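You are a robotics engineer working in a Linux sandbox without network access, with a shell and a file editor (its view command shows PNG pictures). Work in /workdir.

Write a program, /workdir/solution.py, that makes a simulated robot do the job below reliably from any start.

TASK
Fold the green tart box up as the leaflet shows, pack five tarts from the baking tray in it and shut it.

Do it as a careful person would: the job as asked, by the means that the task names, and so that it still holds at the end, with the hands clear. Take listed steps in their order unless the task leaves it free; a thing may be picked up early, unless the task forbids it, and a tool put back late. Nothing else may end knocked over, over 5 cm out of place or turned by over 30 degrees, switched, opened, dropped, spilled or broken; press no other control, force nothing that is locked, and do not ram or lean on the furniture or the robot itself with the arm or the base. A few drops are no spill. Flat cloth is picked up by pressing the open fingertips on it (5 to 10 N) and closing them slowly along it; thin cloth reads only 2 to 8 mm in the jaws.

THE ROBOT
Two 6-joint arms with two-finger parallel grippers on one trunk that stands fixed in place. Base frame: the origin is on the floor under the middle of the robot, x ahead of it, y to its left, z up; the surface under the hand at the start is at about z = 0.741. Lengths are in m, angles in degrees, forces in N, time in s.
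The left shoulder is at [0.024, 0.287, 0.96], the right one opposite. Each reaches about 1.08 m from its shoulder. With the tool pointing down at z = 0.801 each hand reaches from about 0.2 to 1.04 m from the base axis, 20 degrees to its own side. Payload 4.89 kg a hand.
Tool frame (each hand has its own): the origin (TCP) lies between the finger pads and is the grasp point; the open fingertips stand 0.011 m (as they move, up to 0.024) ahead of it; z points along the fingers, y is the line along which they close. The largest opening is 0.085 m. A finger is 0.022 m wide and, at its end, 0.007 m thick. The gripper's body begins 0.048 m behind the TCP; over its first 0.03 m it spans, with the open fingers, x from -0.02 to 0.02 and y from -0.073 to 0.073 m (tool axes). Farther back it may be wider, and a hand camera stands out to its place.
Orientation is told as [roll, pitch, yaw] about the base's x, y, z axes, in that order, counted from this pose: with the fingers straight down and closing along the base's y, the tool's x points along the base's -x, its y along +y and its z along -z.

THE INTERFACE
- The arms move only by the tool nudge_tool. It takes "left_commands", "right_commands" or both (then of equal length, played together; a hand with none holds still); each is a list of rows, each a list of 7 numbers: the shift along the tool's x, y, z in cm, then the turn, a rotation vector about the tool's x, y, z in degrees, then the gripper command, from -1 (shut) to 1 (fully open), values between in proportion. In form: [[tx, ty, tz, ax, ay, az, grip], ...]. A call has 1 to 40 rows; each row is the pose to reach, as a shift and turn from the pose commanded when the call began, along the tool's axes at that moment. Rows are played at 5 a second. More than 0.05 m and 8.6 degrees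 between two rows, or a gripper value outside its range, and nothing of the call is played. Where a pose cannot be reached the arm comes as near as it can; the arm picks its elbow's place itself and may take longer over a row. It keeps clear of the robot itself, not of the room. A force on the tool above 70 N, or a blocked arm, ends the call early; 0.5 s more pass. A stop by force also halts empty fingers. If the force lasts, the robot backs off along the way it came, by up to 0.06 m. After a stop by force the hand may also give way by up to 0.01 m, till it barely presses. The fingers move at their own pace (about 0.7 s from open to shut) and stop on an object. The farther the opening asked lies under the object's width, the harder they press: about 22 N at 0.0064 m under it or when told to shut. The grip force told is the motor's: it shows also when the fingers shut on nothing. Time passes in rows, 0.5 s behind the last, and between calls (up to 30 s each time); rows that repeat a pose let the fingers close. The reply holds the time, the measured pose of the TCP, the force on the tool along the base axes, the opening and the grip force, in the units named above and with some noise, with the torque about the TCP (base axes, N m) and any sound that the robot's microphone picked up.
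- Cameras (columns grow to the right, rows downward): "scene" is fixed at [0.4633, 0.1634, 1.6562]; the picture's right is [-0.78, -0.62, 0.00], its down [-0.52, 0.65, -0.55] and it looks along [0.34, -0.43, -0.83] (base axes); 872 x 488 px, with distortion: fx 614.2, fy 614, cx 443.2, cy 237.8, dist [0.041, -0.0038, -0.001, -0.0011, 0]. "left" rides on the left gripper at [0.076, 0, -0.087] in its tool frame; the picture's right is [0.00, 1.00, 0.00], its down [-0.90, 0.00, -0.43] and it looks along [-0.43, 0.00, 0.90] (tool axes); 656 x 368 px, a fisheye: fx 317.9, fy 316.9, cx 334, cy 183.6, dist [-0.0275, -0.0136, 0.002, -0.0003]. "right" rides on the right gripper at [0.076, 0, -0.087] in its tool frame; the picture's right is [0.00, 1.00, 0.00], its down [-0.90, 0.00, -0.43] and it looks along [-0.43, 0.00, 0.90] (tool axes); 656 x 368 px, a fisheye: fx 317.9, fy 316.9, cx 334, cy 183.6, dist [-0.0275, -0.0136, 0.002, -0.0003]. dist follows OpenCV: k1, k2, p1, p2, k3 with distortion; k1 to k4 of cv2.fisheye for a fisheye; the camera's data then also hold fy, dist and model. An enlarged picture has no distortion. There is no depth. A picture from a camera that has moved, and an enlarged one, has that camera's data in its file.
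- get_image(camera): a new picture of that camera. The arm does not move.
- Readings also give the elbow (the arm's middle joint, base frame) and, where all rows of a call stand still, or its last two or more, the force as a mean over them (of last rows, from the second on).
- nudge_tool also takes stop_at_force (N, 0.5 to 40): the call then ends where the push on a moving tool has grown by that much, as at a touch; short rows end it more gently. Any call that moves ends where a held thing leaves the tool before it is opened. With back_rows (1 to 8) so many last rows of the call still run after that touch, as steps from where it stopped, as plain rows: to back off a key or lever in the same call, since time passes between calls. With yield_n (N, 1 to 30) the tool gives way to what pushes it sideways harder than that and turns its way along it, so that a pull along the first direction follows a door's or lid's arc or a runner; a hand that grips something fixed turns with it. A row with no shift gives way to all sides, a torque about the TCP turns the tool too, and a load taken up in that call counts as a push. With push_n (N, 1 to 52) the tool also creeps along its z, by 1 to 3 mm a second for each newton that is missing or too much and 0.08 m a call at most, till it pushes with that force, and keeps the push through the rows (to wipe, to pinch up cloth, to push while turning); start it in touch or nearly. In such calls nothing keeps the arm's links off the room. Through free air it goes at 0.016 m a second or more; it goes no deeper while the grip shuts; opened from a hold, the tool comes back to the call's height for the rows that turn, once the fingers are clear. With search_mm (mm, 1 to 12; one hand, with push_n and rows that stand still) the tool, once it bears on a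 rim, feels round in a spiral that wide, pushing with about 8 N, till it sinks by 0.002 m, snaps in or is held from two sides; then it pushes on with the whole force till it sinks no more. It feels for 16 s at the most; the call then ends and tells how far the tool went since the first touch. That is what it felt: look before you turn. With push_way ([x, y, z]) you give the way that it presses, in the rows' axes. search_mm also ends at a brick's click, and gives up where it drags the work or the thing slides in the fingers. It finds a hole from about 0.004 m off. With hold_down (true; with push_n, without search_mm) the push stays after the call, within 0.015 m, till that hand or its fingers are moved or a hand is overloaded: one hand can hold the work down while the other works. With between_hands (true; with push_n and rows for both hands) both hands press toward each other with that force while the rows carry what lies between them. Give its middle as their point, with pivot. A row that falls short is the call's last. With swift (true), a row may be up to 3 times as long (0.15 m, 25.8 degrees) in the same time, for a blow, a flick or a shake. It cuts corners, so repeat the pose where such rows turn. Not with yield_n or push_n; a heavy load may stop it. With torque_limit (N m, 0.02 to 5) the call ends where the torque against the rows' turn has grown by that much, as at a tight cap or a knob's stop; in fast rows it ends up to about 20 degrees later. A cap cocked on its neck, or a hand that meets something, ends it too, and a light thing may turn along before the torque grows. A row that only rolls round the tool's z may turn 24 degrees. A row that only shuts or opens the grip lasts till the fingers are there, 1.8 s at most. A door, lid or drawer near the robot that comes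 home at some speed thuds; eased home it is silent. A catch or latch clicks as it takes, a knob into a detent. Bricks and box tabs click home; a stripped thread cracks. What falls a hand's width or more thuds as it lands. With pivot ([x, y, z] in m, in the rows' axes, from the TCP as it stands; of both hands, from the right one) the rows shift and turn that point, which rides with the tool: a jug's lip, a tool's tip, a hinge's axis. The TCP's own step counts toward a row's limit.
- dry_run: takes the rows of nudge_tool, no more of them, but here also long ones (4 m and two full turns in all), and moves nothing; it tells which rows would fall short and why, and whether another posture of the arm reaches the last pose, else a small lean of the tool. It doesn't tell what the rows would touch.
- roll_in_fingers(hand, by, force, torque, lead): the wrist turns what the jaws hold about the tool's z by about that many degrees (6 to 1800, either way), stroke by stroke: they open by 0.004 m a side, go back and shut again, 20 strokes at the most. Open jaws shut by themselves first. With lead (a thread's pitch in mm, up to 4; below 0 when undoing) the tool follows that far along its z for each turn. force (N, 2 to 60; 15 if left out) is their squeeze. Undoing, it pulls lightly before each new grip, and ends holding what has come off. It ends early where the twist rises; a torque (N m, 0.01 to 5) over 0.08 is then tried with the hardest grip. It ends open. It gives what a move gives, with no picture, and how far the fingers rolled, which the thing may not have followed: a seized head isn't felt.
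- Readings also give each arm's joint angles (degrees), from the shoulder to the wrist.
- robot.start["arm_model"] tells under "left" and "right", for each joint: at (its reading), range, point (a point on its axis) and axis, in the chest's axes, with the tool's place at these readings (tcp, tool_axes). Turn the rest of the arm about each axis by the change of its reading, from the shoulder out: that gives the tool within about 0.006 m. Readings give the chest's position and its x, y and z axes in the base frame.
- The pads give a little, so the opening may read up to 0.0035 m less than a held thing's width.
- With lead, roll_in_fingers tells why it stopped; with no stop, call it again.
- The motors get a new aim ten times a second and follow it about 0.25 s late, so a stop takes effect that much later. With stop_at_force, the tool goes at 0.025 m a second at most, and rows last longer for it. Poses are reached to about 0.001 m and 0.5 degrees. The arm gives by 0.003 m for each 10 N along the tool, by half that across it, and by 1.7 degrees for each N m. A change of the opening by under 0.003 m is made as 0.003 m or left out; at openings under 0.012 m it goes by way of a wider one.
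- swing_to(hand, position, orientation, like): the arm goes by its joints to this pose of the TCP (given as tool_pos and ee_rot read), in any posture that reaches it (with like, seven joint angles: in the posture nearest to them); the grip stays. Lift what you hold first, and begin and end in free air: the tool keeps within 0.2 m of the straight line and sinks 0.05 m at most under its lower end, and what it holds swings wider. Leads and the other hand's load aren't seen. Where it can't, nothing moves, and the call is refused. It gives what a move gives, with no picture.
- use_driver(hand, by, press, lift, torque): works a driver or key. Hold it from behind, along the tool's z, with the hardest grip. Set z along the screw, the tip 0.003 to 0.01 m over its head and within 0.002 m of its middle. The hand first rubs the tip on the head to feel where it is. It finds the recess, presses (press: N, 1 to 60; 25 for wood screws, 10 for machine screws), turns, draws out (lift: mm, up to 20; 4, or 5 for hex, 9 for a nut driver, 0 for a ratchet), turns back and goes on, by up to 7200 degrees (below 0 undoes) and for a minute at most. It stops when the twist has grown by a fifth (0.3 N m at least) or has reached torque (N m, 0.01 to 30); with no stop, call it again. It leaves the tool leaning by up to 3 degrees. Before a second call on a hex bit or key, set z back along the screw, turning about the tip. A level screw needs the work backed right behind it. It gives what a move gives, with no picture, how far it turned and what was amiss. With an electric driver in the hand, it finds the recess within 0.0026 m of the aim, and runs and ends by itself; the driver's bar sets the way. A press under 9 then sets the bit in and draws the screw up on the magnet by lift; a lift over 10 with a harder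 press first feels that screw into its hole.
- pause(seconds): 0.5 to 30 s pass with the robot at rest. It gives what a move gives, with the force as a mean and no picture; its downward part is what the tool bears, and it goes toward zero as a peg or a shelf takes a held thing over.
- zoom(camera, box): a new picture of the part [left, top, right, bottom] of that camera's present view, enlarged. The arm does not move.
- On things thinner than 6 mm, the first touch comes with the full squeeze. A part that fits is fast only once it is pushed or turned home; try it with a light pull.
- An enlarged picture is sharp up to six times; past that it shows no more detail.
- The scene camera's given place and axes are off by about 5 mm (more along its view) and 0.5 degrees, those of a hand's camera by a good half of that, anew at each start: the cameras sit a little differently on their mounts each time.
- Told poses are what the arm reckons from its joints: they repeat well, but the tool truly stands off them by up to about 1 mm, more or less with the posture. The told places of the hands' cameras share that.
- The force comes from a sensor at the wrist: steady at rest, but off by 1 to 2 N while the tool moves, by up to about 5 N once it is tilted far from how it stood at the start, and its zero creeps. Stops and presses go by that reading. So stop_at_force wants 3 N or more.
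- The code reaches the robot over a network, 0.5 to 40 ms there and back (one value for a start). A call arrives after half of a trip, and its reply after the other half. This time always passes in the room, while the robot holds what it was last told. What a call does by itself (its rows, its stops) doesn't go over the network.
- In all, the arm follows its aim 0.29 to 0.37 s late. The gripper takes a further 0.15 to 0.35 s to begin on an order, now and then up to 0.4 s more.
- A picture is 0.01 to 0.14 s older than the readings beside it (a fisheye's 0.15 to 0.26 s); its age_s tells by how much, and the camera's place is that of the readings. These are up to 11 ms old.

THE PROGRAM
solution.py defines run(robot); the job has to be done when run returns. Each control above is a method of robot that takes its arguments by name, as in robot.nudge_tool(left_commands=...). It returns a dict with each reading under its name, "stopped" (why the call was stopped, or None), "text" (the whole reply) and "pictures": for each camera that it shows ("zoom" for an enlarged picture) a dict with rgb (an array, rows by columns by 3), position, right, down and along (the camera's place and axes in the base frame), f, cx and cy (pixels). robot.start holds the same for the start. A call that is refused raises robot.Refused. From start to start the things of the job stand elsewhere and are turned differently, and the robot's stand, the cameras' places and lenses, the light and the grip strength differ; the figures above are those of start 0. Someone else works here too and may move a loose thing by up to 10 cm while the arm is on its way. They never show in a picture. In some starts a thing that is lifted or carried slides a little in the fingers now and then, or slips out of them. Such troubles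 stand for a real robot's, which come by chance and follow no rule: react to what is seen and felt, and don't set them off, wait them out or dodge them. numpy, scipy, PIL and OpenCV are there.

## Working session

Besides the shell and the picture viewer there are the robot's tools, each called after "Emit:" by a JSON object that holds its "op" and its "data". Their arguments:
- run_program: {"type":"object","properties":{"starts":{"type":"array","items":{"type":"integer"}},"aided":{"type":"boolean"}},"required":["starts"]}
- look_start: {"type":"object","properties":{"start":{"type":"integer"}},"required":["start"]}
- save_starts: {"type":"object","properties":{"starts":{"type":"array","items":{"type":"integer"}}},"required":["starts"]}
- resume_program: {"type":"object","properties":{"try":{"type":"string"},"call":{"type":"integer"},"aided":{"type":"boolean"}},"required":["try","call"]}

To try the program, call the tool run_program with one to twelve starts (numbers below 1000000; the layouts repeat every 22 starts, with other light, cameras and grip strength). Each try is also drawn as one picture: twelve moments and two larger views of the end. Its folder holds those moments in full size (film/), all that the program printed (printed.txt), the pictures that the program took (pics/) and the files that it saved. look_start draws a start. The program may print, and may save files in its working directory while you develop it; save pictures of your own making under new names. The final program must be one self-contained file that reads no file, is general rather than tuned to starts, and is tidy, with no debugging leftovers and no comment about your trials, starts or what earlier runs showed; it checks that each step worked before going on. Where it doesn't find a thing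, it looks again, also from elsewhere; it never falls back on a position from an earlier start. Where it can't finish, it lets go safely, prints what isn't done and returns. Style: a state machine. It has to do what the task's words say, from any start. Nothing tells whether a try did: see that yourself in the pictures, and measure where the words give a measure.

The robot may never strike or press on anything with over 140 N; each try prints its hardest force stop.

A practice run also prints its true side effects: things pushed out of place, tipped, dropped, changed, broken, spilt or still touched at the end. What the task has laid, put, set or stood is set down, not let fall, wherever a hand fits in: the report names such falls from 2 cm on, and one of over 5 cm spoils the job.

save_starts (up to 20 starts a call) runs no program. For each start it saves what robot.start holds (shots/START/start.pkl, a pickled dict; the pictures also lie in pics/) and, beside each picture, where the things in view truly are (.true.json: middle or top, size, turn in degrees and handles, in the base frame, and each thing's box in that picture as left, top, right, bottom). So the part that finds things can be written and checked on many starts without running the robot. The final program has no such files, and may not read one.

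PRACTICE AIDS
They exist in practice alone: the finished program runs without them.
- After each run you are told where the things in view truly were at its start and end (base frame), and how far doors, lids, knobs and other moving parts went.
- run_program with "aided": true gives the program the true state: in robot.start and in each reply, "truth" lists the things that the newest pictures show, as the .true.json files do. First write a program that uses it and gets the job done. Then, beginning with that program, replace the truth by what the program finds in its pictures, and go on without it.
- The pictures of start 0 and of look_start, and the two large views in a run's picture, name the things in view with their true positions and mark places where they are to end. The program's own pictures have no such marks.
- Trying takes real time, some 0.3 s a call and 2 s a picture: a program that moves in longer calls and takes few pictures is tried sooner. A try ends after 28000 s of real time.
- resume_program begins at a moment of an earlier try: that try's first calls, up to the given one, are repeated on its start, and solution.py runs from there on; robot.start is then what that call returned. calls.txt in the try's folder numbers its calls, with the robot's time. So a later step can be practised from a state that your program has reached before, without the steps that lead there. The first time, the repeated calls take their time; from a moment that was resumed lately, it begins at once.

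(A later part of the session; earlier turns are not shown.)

```bash
cd /workdir && cat src/3_vision.py
```

```text
# ---------------------------------------------------------------- seeing

TART_RADIUS, TART_HEIGHT = 25.0, 18.0
TRAY, TRAY_FLOOR = np.array([75.0, 117.5, 5.0]), 4.0     # half of the tray's size; its floor
TRAY_RIM = rim_points(TRAY[:2] * [(-1, -1), (1, -1), (1, 1), (-1, 1)], 16)
MOUNT_ERROR = {LEFT: (3.0, 0.3), RIGHT: (3.0, 0.3), SCENE: (7.0, 0.5)}


def sample(image, pixels, order=1):
    """An image's values at some pixels; zero outside it."""
    return map_coordinates(image, [pixels[..., 1], pixels[..., 0]], order=order)


class View:
    """One picture, sorted by colour, and the camera that took it."""

    def __init__(self, camera, picture, mount):
        self.camera, self.picture, self.mount = camera, picture, mount
        self.position = 1000 * np.array(picture['position'])
        self.axes = np.stack([picture['right'], picture['down'], picture['along']], axis=1)
        rgb = cv2.GaussianBlur(np.asarray(picture['rgb'], np.float32), (0, 0), 0.7)
        red, green, blue = cv2.split(rgb)
        self.green = green - np.maximum(red, blue)
        self.warmth = (red - blue) / (red + blue + 20)
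        self.shade = np.log(green + blue + 20)
        card = self.green > 0.14 * green + 3
        backdrop = ~card & (rgb.max(axis=2) > 62)
        usual = np.median(np.append(self.warmth[self.warmth > 0.2], 0.3))
        wood = (self.warmth > 0.68 * usual) & (self.green < 0.04 * green)
        self.card, self.backdrop, self.wood = np.float32([card, backdrop, wood])

    def project(self, points):
        local = (points - self.position) @ self.axes - self.mount[:3]
        local = local @ Rotation.from_rotvec(self.mount[3:], degrees=True).as_matrix()
        x, y, z = np.moveaxis(local, -1, 0)
        lens, k = self.picture, self.picture.get('dist', np.zeros(5))
        if lens.get('model') == 'fisheye':
            radius = np.hypot(x, y) + 1e-9
            angle = np.minimum(np.arctan2(radius, z), 1.7)
            scale = angle * np.polyval([k[3], k[2], k[1], k[0], 1], angle ** 2) / radius
            u, v = x * scale, y * scale
        else:
            x, y = np.clip([x, y] / np.maximum(z, 1), -1.5, 1.5)
            square = x * x + y * y
            scale = np.polyval([k[4], k[1], k[0], 1], square)
            u = x * scale + 2 * k[2] * x * y + k[3] * (square + 2 * x * x)
            v = y * scale + 2 * k[3] * x * y + k[2] * (square + 2 * y * y)
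        return np.stack([lens['f'] * u + lens['cx'],
                         lens.get('fy', lens['f']) * v + lens['cy']], axis=-1)

    def clear_of_fingers(self, pixels):
        """Whether pixels of a hand's camera lie above where its fingers can show."""
        return pixels[..., 1] < self.picture['cy'] + 32

    def faces(self, box):
        """The rims of the panels' faces that are turned to the camera, and what they cover.

        Only the faces are green; the card's cut edges are brown.
        """
        mask, rims = np.zeros(self.card.shape, np.uint8), []
        for rim, normal in box.panels():
            side = np.sign(normal @ (self.position - rim[0]))
            rims.append(self.project(rim + side * CARD / 2 * normal))
            cv2.fillPoly(mask, [np.int32(16 * rims[-1])], 1, shift=4)
        return rims, mask

    def outline(self, box):
        """The rim points that bound the box in this view: index, pixel, outward normal."""
        rims, mask = self.faces(box)
        pixels, mask = np.vstack(rims), np.int8(mask)
        along = np.vstack([np.roll(rim, -1, axis=0) - np.roll(rim, 1, axis=0) for rim in rims])
        normal = along[:, ::-1] * (1, -1) / (np.linalg.norm(along, axis=1)[:, None] + 1e-9)
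        ahead, behind = (sum(sample(mask, pixels + way * far * normal, 0) for far in (2, 4, 6))
                         for way in (1, -1))
        normal[ahead > behind] *= -1
        inside = np.all((pixels > 7) & (pixels < np.array(mask.shape[::-1]) - 8), axis=1)
        index = np.flatnonzero(inside & (np.abs(ahead - behind) == 3))
        return index, pixels[index], normal[index]

    def votes(self, box):
        """How many points of the outline meet the card's edge, and how many plainly do not."""
        _, pixels, normal = self.outline(box)
        inner, outer = pixels - 4 * normal, pixels + 4 * normal
        return [np.sum(sample(inside, inner, 0) * sample(outside, outer, 0)) for inside, outside in
                ((self.card, self.backdrop), (self.card, self.card), (self.wood, self.wood))]

    def edges(self, box, reach):
        """Where the card's edge shows near the outline: index, normal, offset along it."""
        index, pixels, normal = self.outline(box)
        steps = np.arange(-reach - 3, reach + 3.1, 0.5)
        line = pixels[:, None] + steps[:, None] * normal[:, None]
        green, steps = sample(self.green, line), steps[6:-6]
        drop = np.maximum(green[:, 4:-8] - green[:, 8:-4], 0)
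        valid = sample(self.card, line[:, :-12], 0) * sample(self.backdrop, line[:, 12:], 0)
        merit = drop * valid * (1 - 0.5 * np.abs(steps) / reach)
        weight = drop ** 2 * (np.abs(steps - steps[merit.argmax(axis=1)][:, None]) <= 1.5) + 1e-9
        offset = weight @ steps / weight.sum(axis=1)
        found = merit.max(axis=1) > 6
        return index[found], normal[found], offset[found]


def agreement(box, views):
    """The share of the box's outline, as far as it shows, that lies on the card's edge."""
    votes = np.sum([view.votes(box) for view in views], axis=0)
    return votes[0] / (votes.sum() + 5)


def search(box, views, reach, swing, step):
    """The shift and turn of the box, on a grid, that covers most card and least table."""
    spots = box.local(np.vstack([rim.mean(axis=0) + share * (rim[first::10] - rim.mean(axis=0))
                                 for rim, _ in box.panels()
                                 for first, share in ((0, 0.85), (5, 0.5))]))
    shifts = np.array([(x, y, 0) for x in np.arange(-reach[0], reach[0] + 1, step)
                       for y in np.arange(-reach[1], reach[1] + 1, step)])
    best = []
    for yaw in box.yaw + np.arange(-swing, swing + 1, step / 2):
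        points = Frame(box.origin, yaw).world(spots) + shifts[:, None]
        score = sum(sample(view.card - view.wood, view.project(points), 0).sum(axis=1)
                    for view in views)
        best.append((score.max(), yaw, score.argmax()))
    _, yaw, index = max(best)
    return box.placed(Frame(box.origin + shifts[index], yaw))


def fit(box, views, spread, reaches, calibrate=False):
    """Fit the values named in spread (with how far each may be off) to the card's edges.

    With calibrate, how the cameras sit on their mounts is fitted too.
    """
    names = list(spread)
    mounts = {view.camera: view.mount for view in views} if calibrate else {}
    knobs = [(camera, i) for camera in mounts for i in range(6)]
    sigma = np.array([*spread.values(), *(MOUNT_ERROR[camera][i // 3] for camera, i in knobs)])
    total = np.array([0.0] * len(names) + [mounts[camera][i] for camera, i in knobs])
    for reach in reaches:
        points = box.rim()
        varied = [box.having({name: box[name] + 0.1}).rim() for name in names]
        slopes, offsets = [], []
        for view in views:
            index, normal, offset = view.edges(box, reach)
            moved = [view.project(other[index]) for other in varied]
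            for camera, i in knobs:
                mounts[camera][i] += 0.1
                moved.append(view.project(points[index]))
                mounts[camera][i] -= 0.1
            slopes.append(np.sum((moved - view.project(points[index])) * normal, axis=2).T / 0.1)
            offsets.append(offset)
        slopes, offsets = np.vstack(slopes), np.concatenate(offsets)
        change = np.zeros(len(sigma))
        for _ in range(5):
            weight = 1 / (1 + ((offsets - slopes @ change) / (reach / 3)) ** 2) ** 2
            change = np.linalg.solve(slopes.T * weight @ slopes + np.diag(sigma ** -2.0),
                                     slopes.T * weight @ offsets - total / sigma ** 2)
        total += change
        box = box.having({name: box[name] + step for name, step in zip(names, change)})
        for (camera, i), step in zip(knobs, change[len(names):]):
            mounts[camera][i] += step
    return box


def scan(box, views, name, angles):
    """The box with a panel at whichever of some angles agrees best with the pictures."""
    def merit(angle):
        trial = box.having({name: angle})
        cover = sum((view.faces(trial)[1] * (view.card - view.backdrop)).sum() for view in views)
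        return cover - 2 * abs(angle - box[name])

    return box.having({name: max(angles, key=merit)})


def locate(box, views, doubts):
    """The box where the views show it, or None. The panels in doubt may stand at any angle."""
    def settle(box, reaches):
        # Flat panels stay flat and locked ones square; folded ears do not show.
        loose = [name for name in PANELS if box[name] not in (0, SQUARE)
                 and not (name.endswith(' ear') and box[name] > 45)]
        return fit(box, views, {'x': 10, 'y': 10, 'yaw': 4, **dict.fromkeys(loose, 4)}, reaches)

    trials = []
    for lost in (False, True):
        trial = settle(search(box, views, (140, 140), 45, 10) if lost else box, (16, 10, 6, 4))
        for name in doubts:
            trial = scan(trial, views, name, range(-40 if name.endswith(' ear') else 0, 121, 4))
        trials.append(settle(trial, (8, 5, 4, 3)))
        if agreement(trials[-1], views) > 0.9:
            break
    best = max(trials, key=lambda trial: agreement(trial, views))
    return best if agreement(best, views) > 0.6 else None


def find_table_edge(views, box):
    """A frame on the table's near edge beside the box, its X pointing off the table."""
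    along, across = np.arange(-400, 401, 8), np.arange(40, 340)
    grid = across[:, None, None] * X + along[:, None] * Y
    best = []
    for yaw in np.arange(168, 192.1, 0.5):
        frame = Frame(box.origin, yaw)
        score = 0
        for view in views:
            pixels = view.project(frame.world(grid))
            warmth, clear = sample(view.warmth, pixels), sample(view.backdrop, pixels, 0)
            score += ((warmth[:-8] - warmth[8:]) * clear[:-8] * clear[8:]).sum(axis=1)
        best.append((score.max(), yaw, across[score.argmax() + 4]))
    score, yaw, distance = max(best)
    if score < 8:
        raise Setback("the table's edge is not seen")
    return Frame(box.origin, yaw).beside(x=distance)


def find_tray(views, edge, box):
    """The frame of the tray, a grey rectangle on the wood; None unless half of its rim shows."""
    step, border = 4, 38
    lane = edge.beside(y=edge.local(box.origin)[1])
    grid = lane.world(np.arange(-600, 90, step)[:, None, None] * X
                      + np.arange(-760, 0, step)[:, None] * Y + TRAY_FLOOR * Z)
    maps = []
    for view in views:
        pixels = view.project(grid)
        maps.append(np.where(sample(view.backdrop, pixels, 0), sample(view.warmth, pixels), np.nan))
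    maps = np.array(maps)

    def warmth_at(point):
        x, y = border + np.int32(np.round(point[:2] / step))
        return maps[:, x:x - 2 * border, y:y - 2 * border]

    best = []
    for yaw in range(0, 180, 3):
        inner, outer = (TRAY_RIM * (1 + gap / TRAY) @ turn(Z, yaw).T for gap in (-6, 6))
        score = np.mean([np.nan_to_num((warmth_at(b) - warmth_at(a)) / 0.1 - 0.3).clip(0, 1).max(axis=0)
                         for a, b in zip(inner, outer)], axis=0)
        best.append((score.max(), yaw, np.unravel_index(score.argmax(), score.shape)))
    score, yaw, (x, y) = max(best)
    return Frame(grid[x + border, y + border], lane.yaw + yaw) if score > 0.5 else None


def disc(radius):
    return cv2.getStructuringElement(cv2.MORPH_ELLIPSE, (2 * radius + 1,) * 2)


def smeared(image, radius):
    return cv2.filter2D(image, -1, disc(radius) / disc(radius).sum())


def around(image, radius):
    """For each pixel, the image's values on a circle round it."""
    return np.array([np.roll(image, (round(radius * cos(a)), round(radius * sin(a))), (0, 1))
                     for a in range(0, 360, 20)])


def find_tarts(view, middle, reach):
    """The tarts within reach of a point on the table: brown discs with almond flakes on them.

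    On the bare table only the flakes tell a tart from the wood, and only from near by.
    """
    shifts = np.arange(-reach - 30, reach + 31, 1.0)
    grid = middle + shifts[:, None, None] * X + shifts[:, None] * Y
    pixels = view.project(grid + (TRAY_FLOOR + TART_HEIGHT) * Z)
    warmth = cv2.GaussianBlur(sample(view.warmth, pixels), (0, 0), 1.2)
    brown = np.float32(cv2.morphologyEx(warmth, cv2.MORPH_CLOSE, disc(5)) > 0.19)
    brown *= sample(view.backdrop, pixels, 0)
    lit = around(sample(view.card + view.backdrop, pixels, 0), 29)
    roundness = np.clip((around(warmth, 20) - around(warmth, 27)) * lit / 0.15, 0, 1).mean(axis=0)
    shade = cv2.GaussianBlur(sample(view.shade, pixels), (0, 0), 1.5)
    xx, yy, xy = (cv2.Sobel(shade, -1, *order) / 4 for order in ((2, 0), (0, 2), (1, 1)))
    specks = np.clip(np.sqrt(np.maximum(xx * yy - xy * xy, 0)) - 0.008, 0, 0.025)
    flakes = np.sort(around(smeared(specks * (smeared(brown, 5) > 0.9), 7), 7), axis=0)[3]
    score = (roundness + np.minimum(300 * flakes, 0.62)) * (smeared(brown, 19) > 0.92)
    score[np.linalg.norm(grid - middle, axis=2) > reach] = 0
    rim = np.clip(around(warmth, 22) - around(warmth, 26), 0, 0.2).mean(axis=0)
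    points, tarts = grid.reshape(-1, 3), []
    while score.max() > 0.7:
        apart = np.linalg.norm(grid - points[score.argmax()], axis=2)
        tarts.append(points[np.argmax(rim * (apart < 14))])
        score[apart < 1.6 * TART_RADIUS] = 0
    return tarts
```

```bash
cd /workdir && cat src/4_job.py
```

```text
# ---------------------------------------------------------------- the job

INSET = 100.0                    # the middle of the base is kept this far from the table's edge
REACH = np.array([-160, -365])   # and between these y, where both arms reach all round it
LEFT_MOUNT = np.array([60.0, 420.0, 960.0])
UPRIGHT = tool(-Z, X)            # fingers down, camera toward the robot
ACROSS = tool(-Z, Y)             # fingers down, camera toward the lid
FROM_FRONT = leaning(40, Y, -Y)
FROM_BACK = leaning(35, -Y, Y)


class Bench:
    """What is known of the table and the box, and the moves that all steps share."""

    def __init__(self, robot):
        self.robot, self.hands = robot, Hands(robot)
        self.mounts = {camera: np.zeros(6) for camera in MOUNT_ERROR}
        self.box = self.edge = self.tray = None
        self.seen = {}

    def view(self, camera):
        picture = self.robot.get_image(camera=camera)['pictures'][camera]
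        self.seen[camera] = View(camera, picture, self.mounts[camera])
        return self.seen[camera]

    def expect(self, angles):
        self.box = self.box.having(angles)

    def look(self, doubts=(), cameras=(LEFT, RIGHT)):
        box = locate(self.box, [self.view(camera) for camera in cameras], doubts)
        if not box:
            raise Setback('the box is not seen')
        return box

    def require(self, name, low, high):
        if not low <= self.box[name] <= high:
            raise Setback(f'the {name} stands at {self.box[name]:.0f} degrees')

    def lane(self):
        """The frame that the box would have if it stood square to the table's edge."""
        return self.edge.beside(-INSET, self.edge.local(self.box.origin)[1])

    def park(self):
        """Bring both hands up, to where their cameras see the box and the table before it."""
        lane, ways = self.lane(), {}
        for hand, x, y, tilt in ((LEFT, -10, -220, 0), (RIGHT, -50, 170, 14)):
            goal = lane.pose((x, y, 290), leaning(tilt, X, X), OPEN)
            aim = self.hands.aim[hand]
            ways[hand] = [shifted(aim, max(goal.at[2] - 110 - aim.at[2], 0) * Z), goal]
        self.hands.travel(**ways)

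    def confirm(self, cameras=(LEFT, RIGHT)):
        """Follow a small shift of the box; after a large one the step has to begin anew."""
        box, ends = self.look(cameras=cameras), [(0, -HALF_Y, 0), (0, HALF_Y, 0)]
        shift = np.linalg.norm(box.world(ends) - self.box.world(ends), axis=1).max()
        self.box = self.box.placed(box)
        if shift > 20:
            raise Setback('the box has moved')

    def review(self, doubts=()):
        self.park()
        self.box = self.look(doubts)
        self.tray = find_tray([self.seen[LEFT]], self.edge, self.box) or self.tray

    def hover(self, hand, point, axes, opening=0.0):
        """Bring a hand near its work, and see that the box is still where it was."""
        self.hands.travel(**{hand: [self.box.pose(point, axes, opening)]})
        self.confirm()

    def hold(self, hand, x, y, axes, opening, force):
        """Hold the base down with one hand."""
        self.hover(hand, (x, y, 100), axes, opening)
        self.bear_down(hand, x, y, axes, opening, force)
        self.confirm()

    def bear_down(self, hand, x, y, axes, opening, force):
        if not self.hands.touch(hand, self.box.pose((x, y, 18), axes, opening), 12, 5):
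            self.hands.touch(hand, self.box.pose((x, y, 0), axes, opening), 5, 3)
        if self.box.local(self.hands.tip(hand))[2] > 25:
            raise Setback('something is in the way over the base')
        self.hands.press(hand, force)

    def workplace(self):
        """Where the box should stand: square to the table's edge, and clear of the tray."""
        lane = self.lane()
        x, y, _ = lane.local(self.tray.world(TRAY_RIM)).T
        middle, corners = (240, 180) if self.box['front wall'] < 30 else (135, 120)
        clear = y + np.interp(np.abs(x), (100, 130, 190, 260), (middle, corners, corners, 0))
        return lane.beside(y=np.clip(clear.max(), *(lane.origin[1] - REACH)))

    def square_up(self):
        """Bring the box to its workplace unless it stands there."""
        goal = self.workplace()
        for _ in range(6):
            x, y, _ = goal.local(self.box.origin)
            if abs(x) < 9 and -12 < y < 22 and abs(wrapped(self.box.yaw - goal.yaw)) < 4:
                return
            if self.box['near side'] > 60:
                self.carry(goal)
            else:
                self.drag(goal)
            self.review()
        raise Setback('the box does not come to its workplace')

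    def drag(self, goal):
        """Slide the blank under two fingertips. It only turns while it slides: hence a detour."""
        spot = (0, HALF_Y + WALL / 2, CARD)
        self.hover(RIGHT, spot + 90 * Z, ACROSS, OPEN)
        self.hands.move(RIGHT, [self.box.pose(spot + 12 * Z, ACROSS, OPEN)] * 2)
        self.hands.touch(RIGHT, self.box.pose(spot - 5 * Z, ACROSS, OPEN), 5, 3)
        start, end = self.hands.aim[RIGHT], goal.pose(spot, ACROSS, OPEN)
        end.at[2] = start.at[2]
        swing = wrapped(goal.yaw - self.box.yaw)
        detour = Pose((start.at + end.at) / 2 + min(2.5 * abs(swing), 80) * goal.axes[:, 1],
                      turn(Z, swing / 2) @ start.axes, OPEN)
        self.hands.press(RIGHT, 14, [start] * 6 + [detour, end], keep=False, step=10, swing=3)
        self.hands.withdraw(RIGHT, 30)
        self.box = self.box.placed(goal)

    def take_side(self):
        """Take the near side between the right hand's fingers. Returns where, and how."""
        axes = turn(Y, 90 - min(self.box['near side'] + 5, 90)) @ leaning(20, -Y, Y)
        opening = 24 if self.box['inner wall'] > 60 else 50
        self.hover(RIGHT, (HALF_X + 8, 20, 100), axes, opening)
        spot = np.array([HALF_X, 20, 20]) - 20 * axes[0, 2] * X
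        self.hands.move(RIGHT, [self.box.pose(spot - 45 * axes[:, 2], axes, opening)] * 2)
        if self.hands.touch(RIGHT, self.box.pose(spot, axes, opening), 8, 5):
            raise Setback('the fingers do not get round the near side')
        self.hands.clasp(RIGHT)
        return spot, axes

    def carry(self, goal):
        spot, axes = self.take_side()
        self.hands.move(RIGHT, [goal.pose(spot, axes)] * 2, step=10, swing=3)
        self.box = self.box.placed(goal)
        self.hands.set_opening(RIGHT, 36)
        self.hands.withdraw(RIGHT, 60)

    def let_go(self):
        """Open what holds card, and draw both hands back along their fingers."""
        self.hands.gripping.clear()
        for hand in (LEFT, RIGHT):
            self.hands.sync(hand)
            pose = self.hands.pose(hand)
            if 1 < pose.opening < 55:
                self.hands.set_opening(hand, pose.opening + 14)
            self.hands.withdraw(hand, 70, -pose.axes[:, 2])
```

```bash
cd /workdir && head -c 29000 src/5_steps.py
```

```text
SLOTS = ((-34, 47), (34, 47), (0, 3), (-34, -41), (34, -41))    # for the tarts, in packing order
TART_GRIP = 46.3                 # the opening that holds a tart with 1 to 2 N
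TART_LEAN, TART_TIP = 28, 15.5   # the fingers' lean, and their tips' height, at a tart
LOCKED = ('near side', 'far side', 'near front ear', 'far front ear', 'front wall', 'wall top',
          'inner wall')
DEEP, SHALLOW = 156.0, 182.0     # from the lid's hinge to fingertips that hold lid or flap


class Job(Bench):
    """The state machine. Each state ends with the hands parked and a look at its result."""

    # The states in their order, each with the panels that it may leave at any angle if it fails.
    STATES = {
        'survey': [],
        'raise_sides': ['near side', 'far side'],
        'fold_back_ears': ['near back ear', 'far back ear'],
        'fold_front_ears': ['near front ear', 'far front ear'],
        'raise_front_wall': ['front wall'],
        'lock_front_wall': ['front wall'],
        'raise_back_wall': ['back wall', 'lid'],
        'fold_wings': ['back wall', 'near wing', 'far wing'],
        'fold_flap': ['back wall', 'flap'],
        'pack_tarts': [],
        'shut_lid': ['back wall', 'lid'],
    }
    TRIES = 4

    def __init__(self, robot):
        super().__init__(robot)
        self.to_do = list(self.STATES)
        self.setbacks = Counter()

    def run(self):
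        shaken = False
        while self.to_do and self.setbacks[self.to_do[0]] < self.TRIES:
            state = self.to_do[0]
            try:
                if shaken:
                    self.recover(state)
                self.enter(state)
                self.to_do.pop(0)
                shaken = False
            except (Setback, self.robot.Refused) as trouble:
                print(f'{state}: {trouble}')
                self.setbacks[state] += 1
                shaken = True
        if self.to_do:
            self.let_go()
            print('Not done:', ', '.join(self.to_do).replace('_', ' '))
        else:
            print('Done: the box is folded, holds five tarts and is shut.')

    def enter(self, state):
        getattr(self, state)()

    def recover(self, state):
        self.let_go()
        if self.edge:
            self.review(self.STATES[state])

    # -- finding things

    def survey(self):
        """Find the blank and the table, and learn how the cameras sit on their mounts."""
        hands, spread = self.hands, {'x': 30, 'y': 30, 'yaw': 10}
        views = [self.view(camera) for camera in (LEFT, RIGHT, SCENE)]
        box = search(Box({'x': 780, 'y': -150, 'z': 741, 'yaw': 180}), views, (200, 400), 90, 20)
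        middle = box.world((0, 80, 0))[1]
        views = []
        for camera in (-Y, Y):
            hands.travel(**{hand: [Pose(np.array([x, middle + y, 1020]), tool(-Z, way), OPEN)
                                   for way in (-X, camera)]
                            for hand, x, y in ((LEFT, 680, 370), (RIGHT, 700, -30))})
            views += [self.view(LEFT), self.view(RIGHT)]
        views.append(self.view(SCENE))
        box = search(box, views, (140, 140), 45, 10)
        box = fit(box, views, {**spread, 'z': 10}, (16, 10, 6, 4, 3), calibrate=True)
        if min(agreement(box, views[:2]), agreement(box, views[2:])) < 0.7:
            raise Setback('the blank is not seen')
        hands.travel(right=[box.pose((0, 40, 230), UPRIGHT)])
        views.append(self.view(RIGHT))
        hands.travel(right=[box.pose((0, 40, 25), UPRIGHT)])
        if not hands.touch(RIGHT, box.pose((0, 40, -12), UPRIGHT)):
            raise Setback('the blank is not felt')
        box = box.having({'z': hands.tip(RIGHT)[2] - CARD})
        hands.withdraw(RIGHT, 30)
        box = fit(box, views, spread, (6, 4, 3, 3), calibrate=True)
        edge = find_table_edge(views[:4], box)
        self.tray = find_tray(views[:4], edge, box)
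        if not self.tray:
            raise Setback('the tray is not seen')
        self.box, self.edge = box, edge
        self.review()

    # -- leaflet step 2: the sides

    def raise_sides(self):
        for name, sx in SIDES.items():
            if self.box[f'{name} side'] < 70:
                self.square_up()
                self.hold(LEFT, -30 * sx, -40, FROM_FRONT, 50, 35)
                self.raise_side(f'{name} side', sx)
                self.hands.withdraw(LEFT, 70)
                self.expect({f'{name} side': 88, f'{name} front ear': -30, f'{name} back ear': -30})
                self.review([f'{name} side'])
                self.require(f'{name} side', 70, 105)

    def raise_side(self, name, sx):
        """Fold a side well past upright, so that it springs back to upright.

        The near side juts out over the table's edge, where a leaning finger gets under it.
        """
        box, hands = self.box, self.hands
        crease = Crease(box, (sx * HALF_X, -10, CARD / 2), sx * X, Z, WALL, 70)
        lean, lowest = (35, -np.inf) if sx > 0 else (0, self.pry_up(crease))

        def under(angle, radius):
            axes = leaning(np.interp(angle, (0, 70), (lean, 0)), -crease.outward, Y)
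            point = np.maximum(crease.back(angle, radius), (-np.inf, -np.inf, lowest + 14))
            return box.pose(point, axes, contact=(0, -sx * FINGER, -14))

        if lean:
            hands.travel(right=[shifted(under(0, WALL + 20), 90 * Z), under(0, WALL + 20)])
        hands.move(RIGHT, [under(angle, np.interp(angle, (15, 60), (WALL - 4, WALL - 1)))
                           for angle in range(0, 91, 5)], step=8)
        fold = [crease.push(angle, 37, ACROSS) for angle in range(66, 163, 6)]
        hands.move(RIGHT, fold[4:] + fold[-1:] * 27)
        hands.move(RIGHT, fold[::-2] + [shifted(fold[0], 80 * Z)])

    def pry_up(self, crease):
        """Lift the edge of a side off the table by a fingertip's friction, till it stays ajar.

        Returns the height at which the fingertip just clears the table.
        """
        box, hands = self.box, self.hands
        corner = (0, -crease.outward[0] * PAD, 0)

        def at(out, height):
            return box.pose(crease.spot * (1, 1, 0) + out * crease.outward + height * Z,
                            ACROSS, contact=corner)

        for depth in (0, 0.8, -0.6, 0.4):
            hands.travel(right=[at(WALL + 5, 80), at(WALL + 5, 80), at(WALL + 5, 6)])
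            hands.touch(RIGHT, at(WALL + 5, -4), 3, 1)
            table = min(box.local(hands.tip(RIGHT))[2], 0.8) - depth
            hands.move(RIGHT, [at(WALL + 4, table + 0.3)] * 2)
            hands.touch(RIGHT, at(WALL - 9, table), 4, 1)
            felt = (box.local(hands.tip(RIGHT, corner)) - crease.spot) @ crease.outward - WALL
            felt = np.clip(felt, -2.5, 1)

            def on_edge(angle, overlap):
                point = crease.back(angle, WALL - overlap) - crease.spot
                return at(point @ crease.outward + felt, point[2] + table + 1)

            hands.move(RIGHT, [on_edge(-1, 3.5), on_edge(-1, 4.5)]
                       + [on_edge(angle, min(6.5, 4.5 + angle / 5)) for angle in range(3, 46, 5)])
            if np.linalg.norm(hands.force(RIGHT)) > 4:
                hands.move(RIGHT, [on_edge(*stage) for stage in
                                   ((30, 5), (22, 1), (18, -5), (15, -12), (2, -12))], step=8)
                return table + 0.7
        raise Setback('the fingertip slips off the edge of the side')

    # -- leaflet step 3: the ears

    def fold_back_ears(self):
        self.square_up()
        self.hold(LEFT, 0, -60, FROM_FRONT, 50, 20)
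        self.fold_ears('back', 1, RIGHT, ACROSS, LEFT)

    def fold_front_ears(self):
        self.square_up()
        self.hold(RIGHT, 0, 45, FROM_BACK, 0, 20)
        self.fold_ears('front', -1, LEFT, leaning(28, Y - X, X - Y), RIGHT)

    def fold_ears(self, end, sy, hand, axes, holder):
        names = {side: f'{side} {end} ear' for side in ('far', 'near')}
        for side, name in names.items():
            if self.box[name] < 60:
                self.fold_ear(side, sy, hand, axes)
                self.expect({name: 80})
        self.hands.withdraw(holder, 70)
        self.review(names.values())
        for name in names.values():
            self.require(name, 60, 125)

    def fold_ear(self, side, sy, hand, axes):
        sx, angle = SIDES[side], self.box[f'{side} side']
        wall = Crease(self.box, (sx * HALF_X, sy * EAR_Y, CARD / 2), sx * X, Z, WALL, 0)
        crease = Crease(self.box, wall.spot + 24 * wall.along(angle), sy * Y,
                        wall.along(angle + 90), EAR, 25)
        fold = [crease.push(angle, 40, axes) for angle in np.linspace(-55, 155, 29)]
        self.hands.travel(**{hand: [shifted(fold[0], 80 * Z)] * 2 + [fold[0]]})
        self.hands.move(hand, fold + fold[-1:] * 4)
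        self.hands.move(hand, fold[:15:-2] + [shifted(fold[16], 80 * Z)])

    # -- leaflet step 4: the front wall

    def raise_front_wall(self):
        """Tip the box up by its near side, put a finger under the wall's end and fold it up."""
        hands, axes = self.hands, leaning(40, Y, Y)
        self.square_up()
        spot, grip = self.take_side()
        wedge = [self.box.pose((45, y, z), axes, contact=(-HALF_WIDTH, 0, 0))
                 for y, z in ((-250, 120), (-250, 50), (-212, 5), (-203, 2))]
        hands.travel(left=wedge[:2])
        hands.move(RIGHT, [self.box.pose(spot + (-4, 0, 40), grip)], step=10)
        hands.move(LEFT, wedge[2:], step=12)
        hands.move(RIGHT, [self.box.pose(spot + (0, 0, 8), grip)], step=10)
        hands.set_opening(RIGHT, 50)
        hands.withdraw(RIGHT, 70)
        hands.travel(right=[self.box.pose((0, 30, 85), FROM_BACK, 40)])
        self.expect({'front wall': 8, 'wall top': 3, 'inner wall': 3})
        self.bear_down(RIGHT, 0, 30, FROM_BACK, 40, 25)
        self.confirm()
        crease = Crease(self.box, (45, -HALF_Y, CARD / 2), -Y, Z, WALL, 70)

        def under(angle, radius):
            return self.box.pose(crease.back(angle, radius), axes, contact=(HALF_WIDTH, 0, 0))

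        fold = ((22, 97), (35, 94), (50, 90), (60, 80), (70, 52), (80, 42)) + ((90, 40),) * 10
        hands.move(LEFT, [under(*stage) for stage in fold], step=8)
        hands.move(LEFT, [under(60, 60), under(30, 80), under(28, 145)], step=20)
        self.expect({'front wall': 42})
        hands.withdraw(RIGHT, 70)
        self.review(['front wall'])
        self.require('front wall', 30, 95)

    # -- leaflet steps 5 and 6: the wall top and the inner wall

    def finger_at_front(self, y, z, tilt=0.0, face=0):
        """The left hand's pose for pushing on the front wall with one side of the fingers."""
        axes = turn(Y, 20) @ leaning(tilt, Y, -Y)
        return self.box.pose((0, y, z), axes, contact=(-face * HALF_WIDTH, -PAD, 0))

    def lock_front_wall(self):
        """Roll the wall over the ears, and press on its top till both tabs have clicked home."""
        hands, finger = self.hands, self.finger_at_front
        self.square_up()
        self.hold(RIGHT, 0, 30, FROM_BACK, 40, 36)
        if self.box['front wall'] < 80:
            self.straighten_sides()
            self.roll_front_wall()
        hands.travel(left=[finger(-EAR_Y, 130)])
        self.expect({'front wall': 89, 'wall top': 80, 'inner wall': 100})
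        self.box = self.look(self.STATES['lock_front_wall'])
        self.require('front wall', 80, 100)
        hands.travel(left=[finger(-EAR_Y, 68)])
        if not hands.touch(LEFT, finger(-EAR_Y, 45), 5):
            raise Setback("the front wall's top is not felt")
        for force in (28, 42):
            hands.press(LEFT, force, [hands.aim[LEFT]] * 12)
            if hands.clicks >= 2:
                break
        hands.withdraw(LEFT, 50)
        hands.withdraw(RIGHT, 70)
        self.review(['front wall'])
        self.require('front wall', 80, 100)
        self.expect(dict.fromkeys(LOCKED, SQUARE))

    def roll_front_wall(self):
        hands, finger = self.hands, self.finger_at_front
        hands.travel(left=[finger(-200, 125, 15, 1), finger(-200, 80, 15, 1)])
        path = [finger(y, z, 15, 1) for y, z in
                ((-185, 52), (-150, 62), (-125, 75), (-105, 85), (-95, 90))]
        top = Crease(self.box, (0, -HALF_Y, WALL + CARD / 2), Z, Y, WALL, 70)
        path += [finger(*top.back(angle, 44)[1:], 15 - angle / 6, 1) for angle in range(10, 91, 10)]
        inner = Crease(self.box, top.spot + 6.8 * Y, Y, -Z, WALL, 70)
        path += [finger(*inner.back(angle, radius)[1:], -angle / 20, -1) for angle, radius in
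                 ((0, 22), (15, 28), (30, 35), (45, 42), (56, 48))]
        hands.move(LEFT, path, step=5)
        # The tabs scrape over the base, and would jam unless the wall is pushed at its very edge.
        hands.move(LEFT, [finger(y, z, -3, -1) for y, z in ((-59, 5), (-64, 4), *[(-97, 9)] * 4)],
                   step=1.5)
        hands.move(LEFT, [finger(y, z, 0, -1) for y, z in ((-68, 20), (-52, 50), (-56, 110))],
                   step=10)

    def straighten_sides(self):
        """Push both sides upright, so that the ears' tops lie under the wall top's crease."""
        axes = tool((-0.3, 0.5, -1), -Y)
        for sx in (-1, 1):
            above, beside, against = (self.box.pose((sx * x - 3, -50, z), axes)
                                      for x, z in ((118, 115), (118, 35), (95, 35)))
            self.hands.travel(left=[above, above, beside])
            self.hands.move(LEFT, [against] * 4 + [beside, above], step=8)

    # -- leaflet steps 7 and 8: the back wall, the wings and the flap

    def lid_grip(self, wall, lid, flap=0.0, depth=DEEP, pitch=0.0):
        """The right hand's pose on the lid's end, its fingertips depth from the lid's hinge."""
        def way(angle):
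            return cos(angle) * Y + sin(angle) * Z

        end = (0, HALF_Y, CARD / 2) + WALL * way(wall) + LID * way(wall + lid)
        along = way(wall + lid + flap)
        return self.pitched(pitch, end + (depth - LID) * along, tool(-along, X))

    def pitched(self, pitch, point, axes):
        """A pose on the box while that is tipped up on its front edge."""
        pivot, tip = (0, -HALF_Y - CARD / 2, 0), turn(X, pitch)
        return self.box.pose(pivot + tip @ np.subtract(point, pivot), tip @ axes)

    def take_lid(self, depth):
        """Take the lid's end, which stands in the air, between the right hand's fingers."""
        def round_end(depth):
            angles = (self.box[name] for name in ('back wall', 'lid', 'flap'))
            return opened(self.lid_grip(*angles, depth), 60)

        self.hands.travel(right=[shifted(round_end(275), 40 * Z), round_end(265)])
        self.confirm()
        if self.hands.touch(RIGHT, round_end(depth), 8, 5):
            raise Setback("the fingers do not get round the lid's end")
        self.hands.clasp(RIGHT)

    def take_flat_lid(self):
        """Tip the box up by its front wall, so that the right hand gets round the lid's end."""
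        hands, axes = self.hands, leaning(20, -X, X)

        def wall_grip(pitch):
            return self.pitched(pitch, (0, -EAR_Y, 24), axes)

        self.hover(LEFT, (20, -EAR_Y, 100), axes, 40)
        if hands.touch(LEFT, opened(wall_grip(0), 40), 8, 5):
            raise Setback('the fingers do not get round the front wall')
        hands.clasp(LEFT, 6, 14)
        hands.travel(right=[opened(self.lid_grip(0, 0, depth=265, pitch=30), 70)])
        hands.move(LEFT, [wall_grip(pitch) for pitch in range(0, 31, 3)])
        if hands.touch(RIGHT, opened(self.lid_grip(0, 0, pitch=30), 70), 8, 5):
            raise Setback("the fingers do not get round the lid's end")
        hands.clasp(RIGHT)
        lowered = range(0, 31, 3)
        hands.play({LEFT: [wall_grip(30 - angle) for angle in lowered],
                    RIGHT: [self.lid_grip(0.3 * angle, 0.8 * angle, pitch=30 - angle)
                            for angle in lowered]})
        self.expect({'back wall': 10, 'lid': 23})
        hands.set_opening(LEFT, 40)
        hands.withdraw(LEFT, 80)

    def leave_lid(self):
        self.hands.set_opening(RIGHT, 60)
        self.hands.withdraw(RIGHT, 90, -self.hands.aim[RIGHT].axes[:, 2])
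        self.expect({'back wall': 37, 'lid': 8})

    def raise_back_wall(self):
        """Swing the lid up while pulling on it, so that the back wall's crease does the folding."""
        hands = self.hands
        self.square_up()
        if self.box['back wall'] + self.box['lid'] < 20:
            self.take_flat_lid()
        else:
            self.take_lid(DEEP)
        hands.travel(left=[self.box.pose((0, 50, 100), leaning(35, Y, X))])
        self.bear_down(LEFT, 0, 50, leaning(35, Y, X), 0, 30)
        for start, end, rest in ((33, 50, 4), (50, 70, 4), (70, 90, 4), (90, 105, 20)):
            swing = [self.lid_grip(angle - 20, 20) for angle in np.linspace(start, end, 8)]
            hands.move(RIGHT, swing + swing[-1:] * rest,
                       push_n=10, push_way=[0, 0, -1], hold_down=True)
        hands.move(RIGHT, [self.lid_grip(80, 18), self.lid_grip(68, 14)])
        hands.sync(RIGHT)
        hands.move(RIGHT, [self.lid_grip(wall, 10) for wall in (60, 50, 40, 36)])
        hands.withdraw(LEFT, 120, unit(Z - 0.5 * Y))
        self.leave_lid()
        self.review(['back wall'])
        self.require('back wall', 20, 80)

    def fold_wings(self):
        """With the lid held upright, turn each wing toward the left hand, which folds it."""
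        self.square_up()
        self.take_lid(DEEP)
        hands, home, lid_y = self.hands, self.box, HALF_Y + WALL * cos(70)
        raising = ((36, 10), (45, 13), (57, 16), (70, 20))
        turning = ((0, 0, 0), (-30, 35, 10), (-90, 20, 50), (-90, -20, 78))

        def swing(places):
            for x, y, yaw in places:
                self.box = self.box.placed(home.beside(x, lid_y + y, yaw).beside(y=-lid_y))
                hands.move(RIGHT, [self.lid_grip(70, 20)], step=20, swing=5)

        hands.move(RIGHT, [self.lid_grip(*stage) for stage in raising[1:]], step=20)
        if self.box['near wing'] < 86:
            self.fold_wing('near', self.box.beside(y=lid_y))
        if self.box['far wing'] < 86:
            swing(turning[1:])
            self.fold_wing('far', self.box.beside(y=lid_y))
            hands.travel(left=[home.pose((60, -260, 260), UPRIGHT)])
            swing(turning[-2::-1])
        hands.move(RIGHT, [self.lid_grip(*stage) for stage in raising[::-1]], step=20)
        self.leave_lid()
        self.review(self.STATES['fold_wings'])
        for side in SIDES:
            self.require(f'{side} wing', 86, 115)

    def fold_wing(self, side, lid):
        """Bend a wing square between the fingers, which spares the right hand's grip the twist
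        of a fresh crease. Then push it on, nearly flat, so that it springs back to square."""
        hands, sx, angle = self.hands, SIDES[side], self.box[f'{side} wing']
        crease = Crease(lid, (sx * LID_HALF, 0, 166), sx * X, -Y, WING, 70)

        def axes(heading):
            return tool(-crease.along(heading) - 0.6 * Z, -Z)

        def pinch(angle, opening=0.0):
            return lid.pose(crease.spot + 11 * crease.along(angle) - 16 * Z, axes(angle), opening)

        def push(angle):
            return crease.push(angle, 30, axes(np.interp(angle, (0, 160), (20, 55))))

        if angle < 35:
            hands.travel(left=[backed(pinch(20, 76), 90)] * 2 + [pinch(20, 76)])
            hands.clasp(LEFT, 1, 12)
            hands.move(LEFT, [pinch(angle) for angle in (*range(26, 93, 6), *[92] * 6, 76, 60, 45)])
            hands.set_opening(LEFT, 40)
            hands.withdraw(LEFT, 70, -hands.aim[LEFT].axes[:, 2])
        hands.travel(left=[backed(push(10), 70)] * 4 + [push(10)])
        hands.move(LEFT, [push(angle) for angle in np.linspace(20, 90, 9)])
        hands.move(LEFT, [push(angle) for angle in np.linspace(98, 174, 12)] + [push(174)] * 26)
        hands.move(LEFT, [push(angle) for angle in np.linspace(174, 75, 10)] + [backed(push(75), 80)])
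        hands.travel(left=[backed(push(120), 200)])
        self.expect({f'{side} wing': 94})

    def fold_flap(self):
        """Take the flap alone and bend it. It is left short of square: its spring against the
        inner wall is what keeps the lid shut."""
        self.square_up()
        self.take_lid(SHALLOW)
        most = 115 + 10 * (self.box['flap'] > 35)
        bend = ((30, 12, 12), (15, 20, 30), (5, 25, 60), (0, 25, 90)) + ((0, 25, most),) * 3
        ease = ((0, 25, 90), (10, 20, 60), (32, 10, 56))
        for stages in (bend, ease):
            self.hands.move(RIGHT, [self.lid_grip(*stage, SHALLOW) for stage in stages], step=20)
        self.leave_lid()
        self.expect({'flap': 58})
        self.review(self.STATES['fold_flap'])
        self.require('flap', 45, 85)

    # -- packing

    def pack_tarts(self):
        for _ in range(12):
            self.square_up()
            inside = find_tarts(self.seen[RIGHT], self.box.origin, 90)
            free = [slot for slot in SLOTS if not any(self.fills(tart, slot) for tart in inside)]
            if not free:
                return
            self.pack_tart(self.seek_tart(inside), *free[0])
            self.review()
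        raise Setback('the tarts do not stay in the fingers')

    def fills(self, tart, slot):
        return np.linalg.norm(self.box.local(tart)[:2] - slot) < 11

    def unpacked(self, tarts):
        """Those of some tarts that are not in their slots yet, the nearest to the box first."""
        loose = [tart for tart in tarts if self.edge.local(tart)[0] < -15
                 and not any(self.fills(tart, slot) for slot in SLOTS)]
        return sorted(loose, key=lambda tart: np.linalg.norm(tart - self.box.origin))

    @staticmethod
    def over_tart(tart, height, opening):
        heading = turn(Z, max(bearing(tart - LEFT_MOUNT) - 25, -90)) @ X
        return tip_pose(tart + height * Z, leaning(TART_LEAN, heading, heading), opening)

    def seek_tart(self, inside):
        """Bring the left hand over the next tart, looking at one likely spot after another."""
        middle = self.box.world((-120, -300, 0))
        spots = self.unpacked(inside + find_tarts(self.seen[LEFT], middle, 280))
        spots += [self.box.world((x, y, 0)) for x in (-60, -200) for y in (-180, -320, -460)]
        while spots:
            spot = spots.pop(0)
            self.hands.travel(left=[self.over_tart(spot, 100, OPEN)])
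            near = self.unpacked(find_tarts(self.view(LEFT), spot, 150))
            for tart in near:
                if np.linalg.norm(tart - spot) < 25:
                    return tart
            spots[:0] = near[:1]
        raise Setback('no more tarts are seen')

    def pack_tart(self, tart, x, y):
        hands = self.hands
        hands.travel(left=[self.over_tart(tart, 48, 61)])
        still = find_tarts(self.view(LEFT), tart, 12)
        if not still or hands.touch(LEFT, self.over_tart(still[0], TART_TIP, 61), 4, 3):
            hands.withdraw(LEFT, 60)
            return
        # The fingers overshoot a long stroke, so they close in two.
        for opening in (TART_GRIP + 5, TART_GRIP):
            grip = self.over_tart(still[0], TART_TIP, opening)
            hands.move(LEFT, [grip] * 5)
        # At the sides the hand leans inward, or its knuckle would come down on the wall.
        axes = turn(Y, -8 * np.sign(x)) @ leaning(TART_LEAN, Y, Y)
        height = TART_TIP + CARD - TRAY_FLOOR + 1.5 * (x != 0)
        try:
            hands.move(LEFT, [shifted(grip, 58 * Z)] * 2, step=8)
            self.confirm([RIGHT])
            place = self.box.pose((x, y, height), axes, TART_GRIP)
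            for lift in (58, 26):
                if not self.has_tart():
                    return
                hands.move(LEFT, [shifted(place, lift * Z)], step=12, swing=5)
        except Setback:
            hands.move(LEFT, [shifted(grip, lift * Z) for lift in (58, 26)], step=12, swing=5)
            self.set_down(grip)
            raise
        self.set_down(place)

    def has_tart(self):
        return (self.hands.squeeze(LEFT) > 0.4
                or find_tarts(self.view(LEFT), self.hands.tip(LEFT) - TART_TIP * Z, 15))

    def set_down(self, place):
        hands = self.hands
        hands.touch(LEFT, place, 4, 3)
        hands.move(LEFT, [tip_pose(hands.tip(LEFT), place.axes, 56)] * 4)
        hands.withdraw(LEFT, 60)

    # -- leaflet step 9: the lid

    def shut_lid(self):
        """Stand the back wall up, roll the finger over its top and so bring the lid down.

        The left hand keeps the box from sliding, and then tucks the flap in behind the front wall.
        """
        hands = self.hands
        self.square_up()

        def behind(y, z, tilt, contact=(0, 0, 0)):
            return self.box.pose((0, y, z), leaning(tilt, Y, X), contact=contact)

        def rolled(tilt, back=0):
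            return behind(HALF_Y + back, 53, tilt, (0, FINGER, -14))

        def front(y, z):
            return self.box.pose((0, y, z), FROM_FRONT, contact=(-HALF_WIDTH, 0, 0))

        hands.travel(right=[behind(250, 330, 0), behind(340, 200, -50)])
        self.hover(LEFT, (0, -110, 110), FROM_FRONT)
        hands.travel(left=[front(-105, 45), front(-94, 38)], right=[behind(320, 40, -50)])
        wall = Crease(self.box, (0, HALF_Y, CARD / 2), Y, Z, WALL, 70)
        lift = [behind(*wall.back(angle, 40)[1:], np.interp(angle, (15, 92), (-50, -25)), (0, PAD, 0))
                for angle in np.linspace(25, 94, 13)]
        hands.move(RIGHT, [behind(220, 50, -50), behind(140, 12, -50), lift[0]], step=15)
        hands.move(RIGHT, lift + lift[-1:] * 15)
        hands.move(RIGHT, [rolled(tilt) for tilt in range(-10, 34, 4)] + [rolled(34)] * 10)
        hands.move(LEFT, [front(-118, 38), front(-118, 110)], step=20)
        hands.move(LEFT, [front(-98, 110), front(-92, 101), front(-78, 94)] + [front(-74, 92)] * 8,
                   step=4)
        shares = np.linspace(0, 1, 14)
        hands.play({LEFT: [front(-74 - 7 * share, 92 - 30 * share) for share in shares],
                    RIGHT: [rolled(34 + 15 * share) for share in shares]})
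        hands.move(LEFT, [front(-110, 69), front(-200, 120)], step=20)
        hands.move(RIGHT, [rolled(57)] * 3, swing=1.5, stop_at_force=20)
        hands.wait(6)
        hands.move(RIGHT, [rolled(45, 0.5), rolled(30, 0.5), rolled(10, 16)], swing=3)
        hands.withdraw(RIGHT, 100)
        self.expect({**dict.fromkeys(PANELS, SQUARE), 'base': 0, 'lid': 89})
        self.review(['lid'])
        self.require('lid', 85, 100)


def run(robot):
    Job(robot).run()
```

```bash
cd /workdir && tail -c +29001 src/5_steps.py; cat dev/build.sh; cat dev/hook.py
```

```text
#!/bin/bash
# usage: [EXTRA=file] [TRACE=..] dev/build.sh [STOP_STATE|-] [TRIES|0] [RUN CALL]
cd /workdir; cat src/[1-9]_*.py dev/hook.py $EXTRA > solution.py
echo "STOP='$1'; TRIES=${2:-0}" >> solution.py
if [ -n "$3" ]; then echo "RESUME=('$3',$4)" >> solution.py; else echo "RESUME=None" >> solution.py; fi
echo "TRACE=\"$TRACE\"" >> solution.py
python3 -m py_compile solution.py


# ================= development hook (not part of the final program)
import pickle, os, sys, traceback, time as _t
np.set_printoptions(precision=1, suppress=True, linewidth=200)
_AB={'right side':'near side','left side':'far side','right front ear':'near front ear','left front ear':'far front ear','right back ear':'near back ear','left back ear':'far back ear','right lid wing':'near wing','left lid wing':'far wing','lid flap':'flap'}
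_SH={'near side':'NS','far side':'FS','near front ear':'NF','far front ear':'FF','near back ear':'NB','far back ear':'FB','front wall':'FW','wall top':'WT','inner wall':'IW','back wall':'BW','lid':'LID','near wing':'NW','far wing':'FWG','flap':'FL'}
_PIV={'near side':(86.5,0),'far side':(-86.5,0),'front wall':(0,-91.5),'back wall':(0,91.5)}
_log=open('log.txt','w',buffering=1); _print=print
def print(*a): _print(*a); _print('>>',*a,file=_log)
def log(*a): _print(*a,file=_log)
class _Spy:
    def __init__(s,r,n=0): s._r=r; s.n=n; s.start=r.start; s.Refused=r.Refused; s.A={}; s.pose=None; s.job=None; s.tarts=[]; s.tilt=0; s.eat(r.start)
    def eat(s,r):
        T=r.get('truth') or []; P=[];Q=[]; b=None; ch=[]
        for t in T:
            k=t['name'][15:]; k=_AB.get(k,k)
            if 'now' in t:
                if abs(t['now']-s.A.get(k,0))>=1.5: ch.append('%s%.0f'%(_SH[k],t['now']))
                s.A[k]=t['now']
            if k in _PIV: P.append(_PIV[k]);Q.append(t['pivot'][:2])
            if t['name']=='green tart box': b=t; P.append((0,0));Q.append(t['centre'][:2])
        tt=[t for t in T if t['name']=='tart']
        for t in tt:
            c=1000*np.array(t['centre'])
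            if not any(np.linalg.norm(c-o)<2.5 for o in s.tarts):
                s.tarts.append(c)
                if s.n>18 and s.pose: ch.append('T(%.0f %.0f %.0f%s)'%(*s.pose.local(c),' t%d'%t['tilt'] if t['tilt']>2 else ''))
        if b:
            P=np.array(P,float);Q=1000*np.array(Q); yaw=b['yaw']; s.tilt=b['tilt']
            if len(P)>3:
                a=(P-P.mean(0))@[1,1j];q=(Q-Q.mean(0))@[1,1j]; yaw=np.degrees(np.angle((q*a.conj()).sum()))
            s.pose=Frame(np.r_[Q.mean(0)-turn(Z,yaw)[:2,:2]@P.mean(0),1000*b['centre'][2]-1.5],yaw%360)
        return ch
    def __getattr__(s,k):
        f=getattr(s._r,k)
        def call(**kw):
            s.n+=1; r=f(**kw); ch=s.eat(r); j=s.job
            fr=[x for x in traceback.extract_stack()[:-1] if hasattr(Job,x.name) and x.name not in('run','enter','view','firmly')]
            o='%d %s:%d'%(s.n,fr[-1].name,fr[-1].lineno) if fr else str(s.n)
            if k=='nudge_tool' and j and j.box:
                h=Hands.__new__(Hands); h.reply=r; h.tare=j.hands.tare; B=s.pose or j.box
                for hand in (LEFT,RIGHT):
                    if hand+'_commands' not in kw and np.linalg.norm(h.force(hand))>6: o+=' %s[%.0f %.0f %.0f]'%(hand[0],*(h.force(hand)@B.axes))
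                    if hand+'_commands' in kw: o+=' %s(%.1f %.1f %.1f)w%.1f/%.1f F(%.0f %.0f %.0f)'%(hand[0].upper(),*B.local(h.tip(hand))[:2],h.tip(hand)[2]-j.box['z'],h.pose(hand).opening,h.squeeze(hand),*(h.force(hand)@B.axes))
                if s.pose: o+=' d(%.0f %.0f %.0f t%d)'%(*j.box.local(B.origin)[:2],wrapped(B.yaw-j.box.yaw),s.tilt)
            if k!='get_image' or ch: log(o,*ch,(lambda t:'TOUCH' if 'as was asked' in t else 'SLIP' if 'held thing' in t else t)(r.get('stopped') or ''),r.get('heard') or '')
            return r
        return call
def _patch(cls,name):
    def deco(new):
        old=getattr(cls,name); setattr(cls,name,lambda self,*a,**k: new(old,self,*a,**k))
    return deco
@_patch(Hands,'fell_short')
def _(old,self,hand,d):
    if d>8: print('SHORT',self.robot.n,hand,'%.0f'%d)
    log('SHORT',hand,self.pose(hand).at-self.aim[hand].at,self.reply[hand+'_joint angles'],[l for l in self.reply['text'].split('\n') if not l.startswith(('left','right','chest','clock'))]); return old(self,hand,d)
@_patch(Hands,'play')
def _(old,self,paths,**k):
    if TRACE and any(TRACE in (x.line or '') for x in traceback.extract_stack()[:-2]):
        for i in range(0,len(list(paths.values())[0]),2):
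            r=old(self,{h:p[i:i+2] for h,p in paths.items()},**k)
            if r: return r
        return None
    return old(self,paths,**k)
@_patch(Bench,'look')
def _(old,self,*a,**k):
    s=self.robot; before=dict(self.box.values); b=self.box
    try: b=old(self,*a,**k); return b
    finally:
        with open('look_%03d.pkl'%s.n,'wb') as f: pickle.dump((before,b.values,self.mounts,dict(s.A),s.pose and (*s.pose.origin,s.pose.yaw),[list(v) for v in a],{q:list(v) for q,v in k.items()}),f)
        o='  LOOK %d (%.0f %.0f %.1f)'%(s.n,*b.origin[:2],b.yaw)
        if s.pose: o+=' err(%.1f %.1f %.1f|%.1f)'%(*s.pose.local(b.origin),wrapped(b.yaw-s.pose.yaw))
        o+=' ag%.2f'%agreement(b,[self.seen[c] for c in k.get('cameras',(LEFT,RIGHT))])
        log(o,*['%s%.0f'%(_SH[n],b[n])+('/%.0f'%s.A[n] if n in s.A else '') for n in _SH if 'cameras' not in k and (abs(b[n]-s.A[n])>(10 if 'ear' in n[5:] or b[n]==90 else 3) if n in s.A else b[n] not in(0,90))])
class _Halt(BaseException): pass
def _mark(self,tag):
    d={k:v for k,v in self.__dict__.items() if k not in('robot','hands','box','edge','seen','tray')}; d['_tray']=self.tray and (self.tray.origin,self.tray.yaw)
    H=self.hands
    pickle.dump((d,self.box and self.box.values,self.edge and (self.edge.origin,self.edge.yaw),{c:v.picture for c,v in self.seen.items()},{h:tuple(p) for h,p in H.aim.items()},H.tare,{k:v for k,v in H.reply.items() if k!='pictures'},H.clicks),open('state_%03d.pkl'%self.robot.n,'wb'))
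    log('=====',tag,self.robot.n,'t=%.0f'%H.reply['clock'],*['%s%.0f'%(_SH[n],v) for n,v in self.robot.A.items() if abs(v)>0.9])
@_patch(Job,'enter')
def _(old,self,state):
    _mark(self,state)
    if state==STOP: raise _Halt
    return old(self,state)
def run(robot):
    spy=_Spy(robot,RESUME[1] if RESUME else 0); t0=_t.time()
    if RESUME:
        d,box,edge,pics,aim,tare,reply,clicks=pickle.load(open('/workdir/runs/%s/state_%03d.pkl'%RESUME,'rb'))
        spy.start=reply; job=Job(spy); state={'roll_front_wall':'lock_front_wall'}.get(d['to_do'][0],d['to_do'][0]); job.__dict__.update(d); job.box=Box(box); job.edge=Frame(*edge)
        job.to_do=list(Job.STATES)[list(Job.STATES).index(state):]; job.setbacks=Counter()
        job.seen={c:View(c,p,job.mounts[c]) for c,p in pics.items()}; job.hands.aim={h:Pose(*p) for h,p in aim.items()}; job.hands.tare=tare; job.hands.clicks=clicks
        job.tray=Frame(*d['_tray']) if d.get('_tray') else find_tray([job.seen[LEFT]],job.edge,job.box)
    else: job=Job(spy)
    spy.job=job
    if TRIES: job.TRIES=TRIES
    try: job.run()
    except _Halt: pass
    _mark(job,'end'); print('calls',spy.n,'real %.0f'%(_t.time()-t0),*['%s%.0f'%(_SH[n],v) for n,v in spy.A.items() if abs(v)>0.9])
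```

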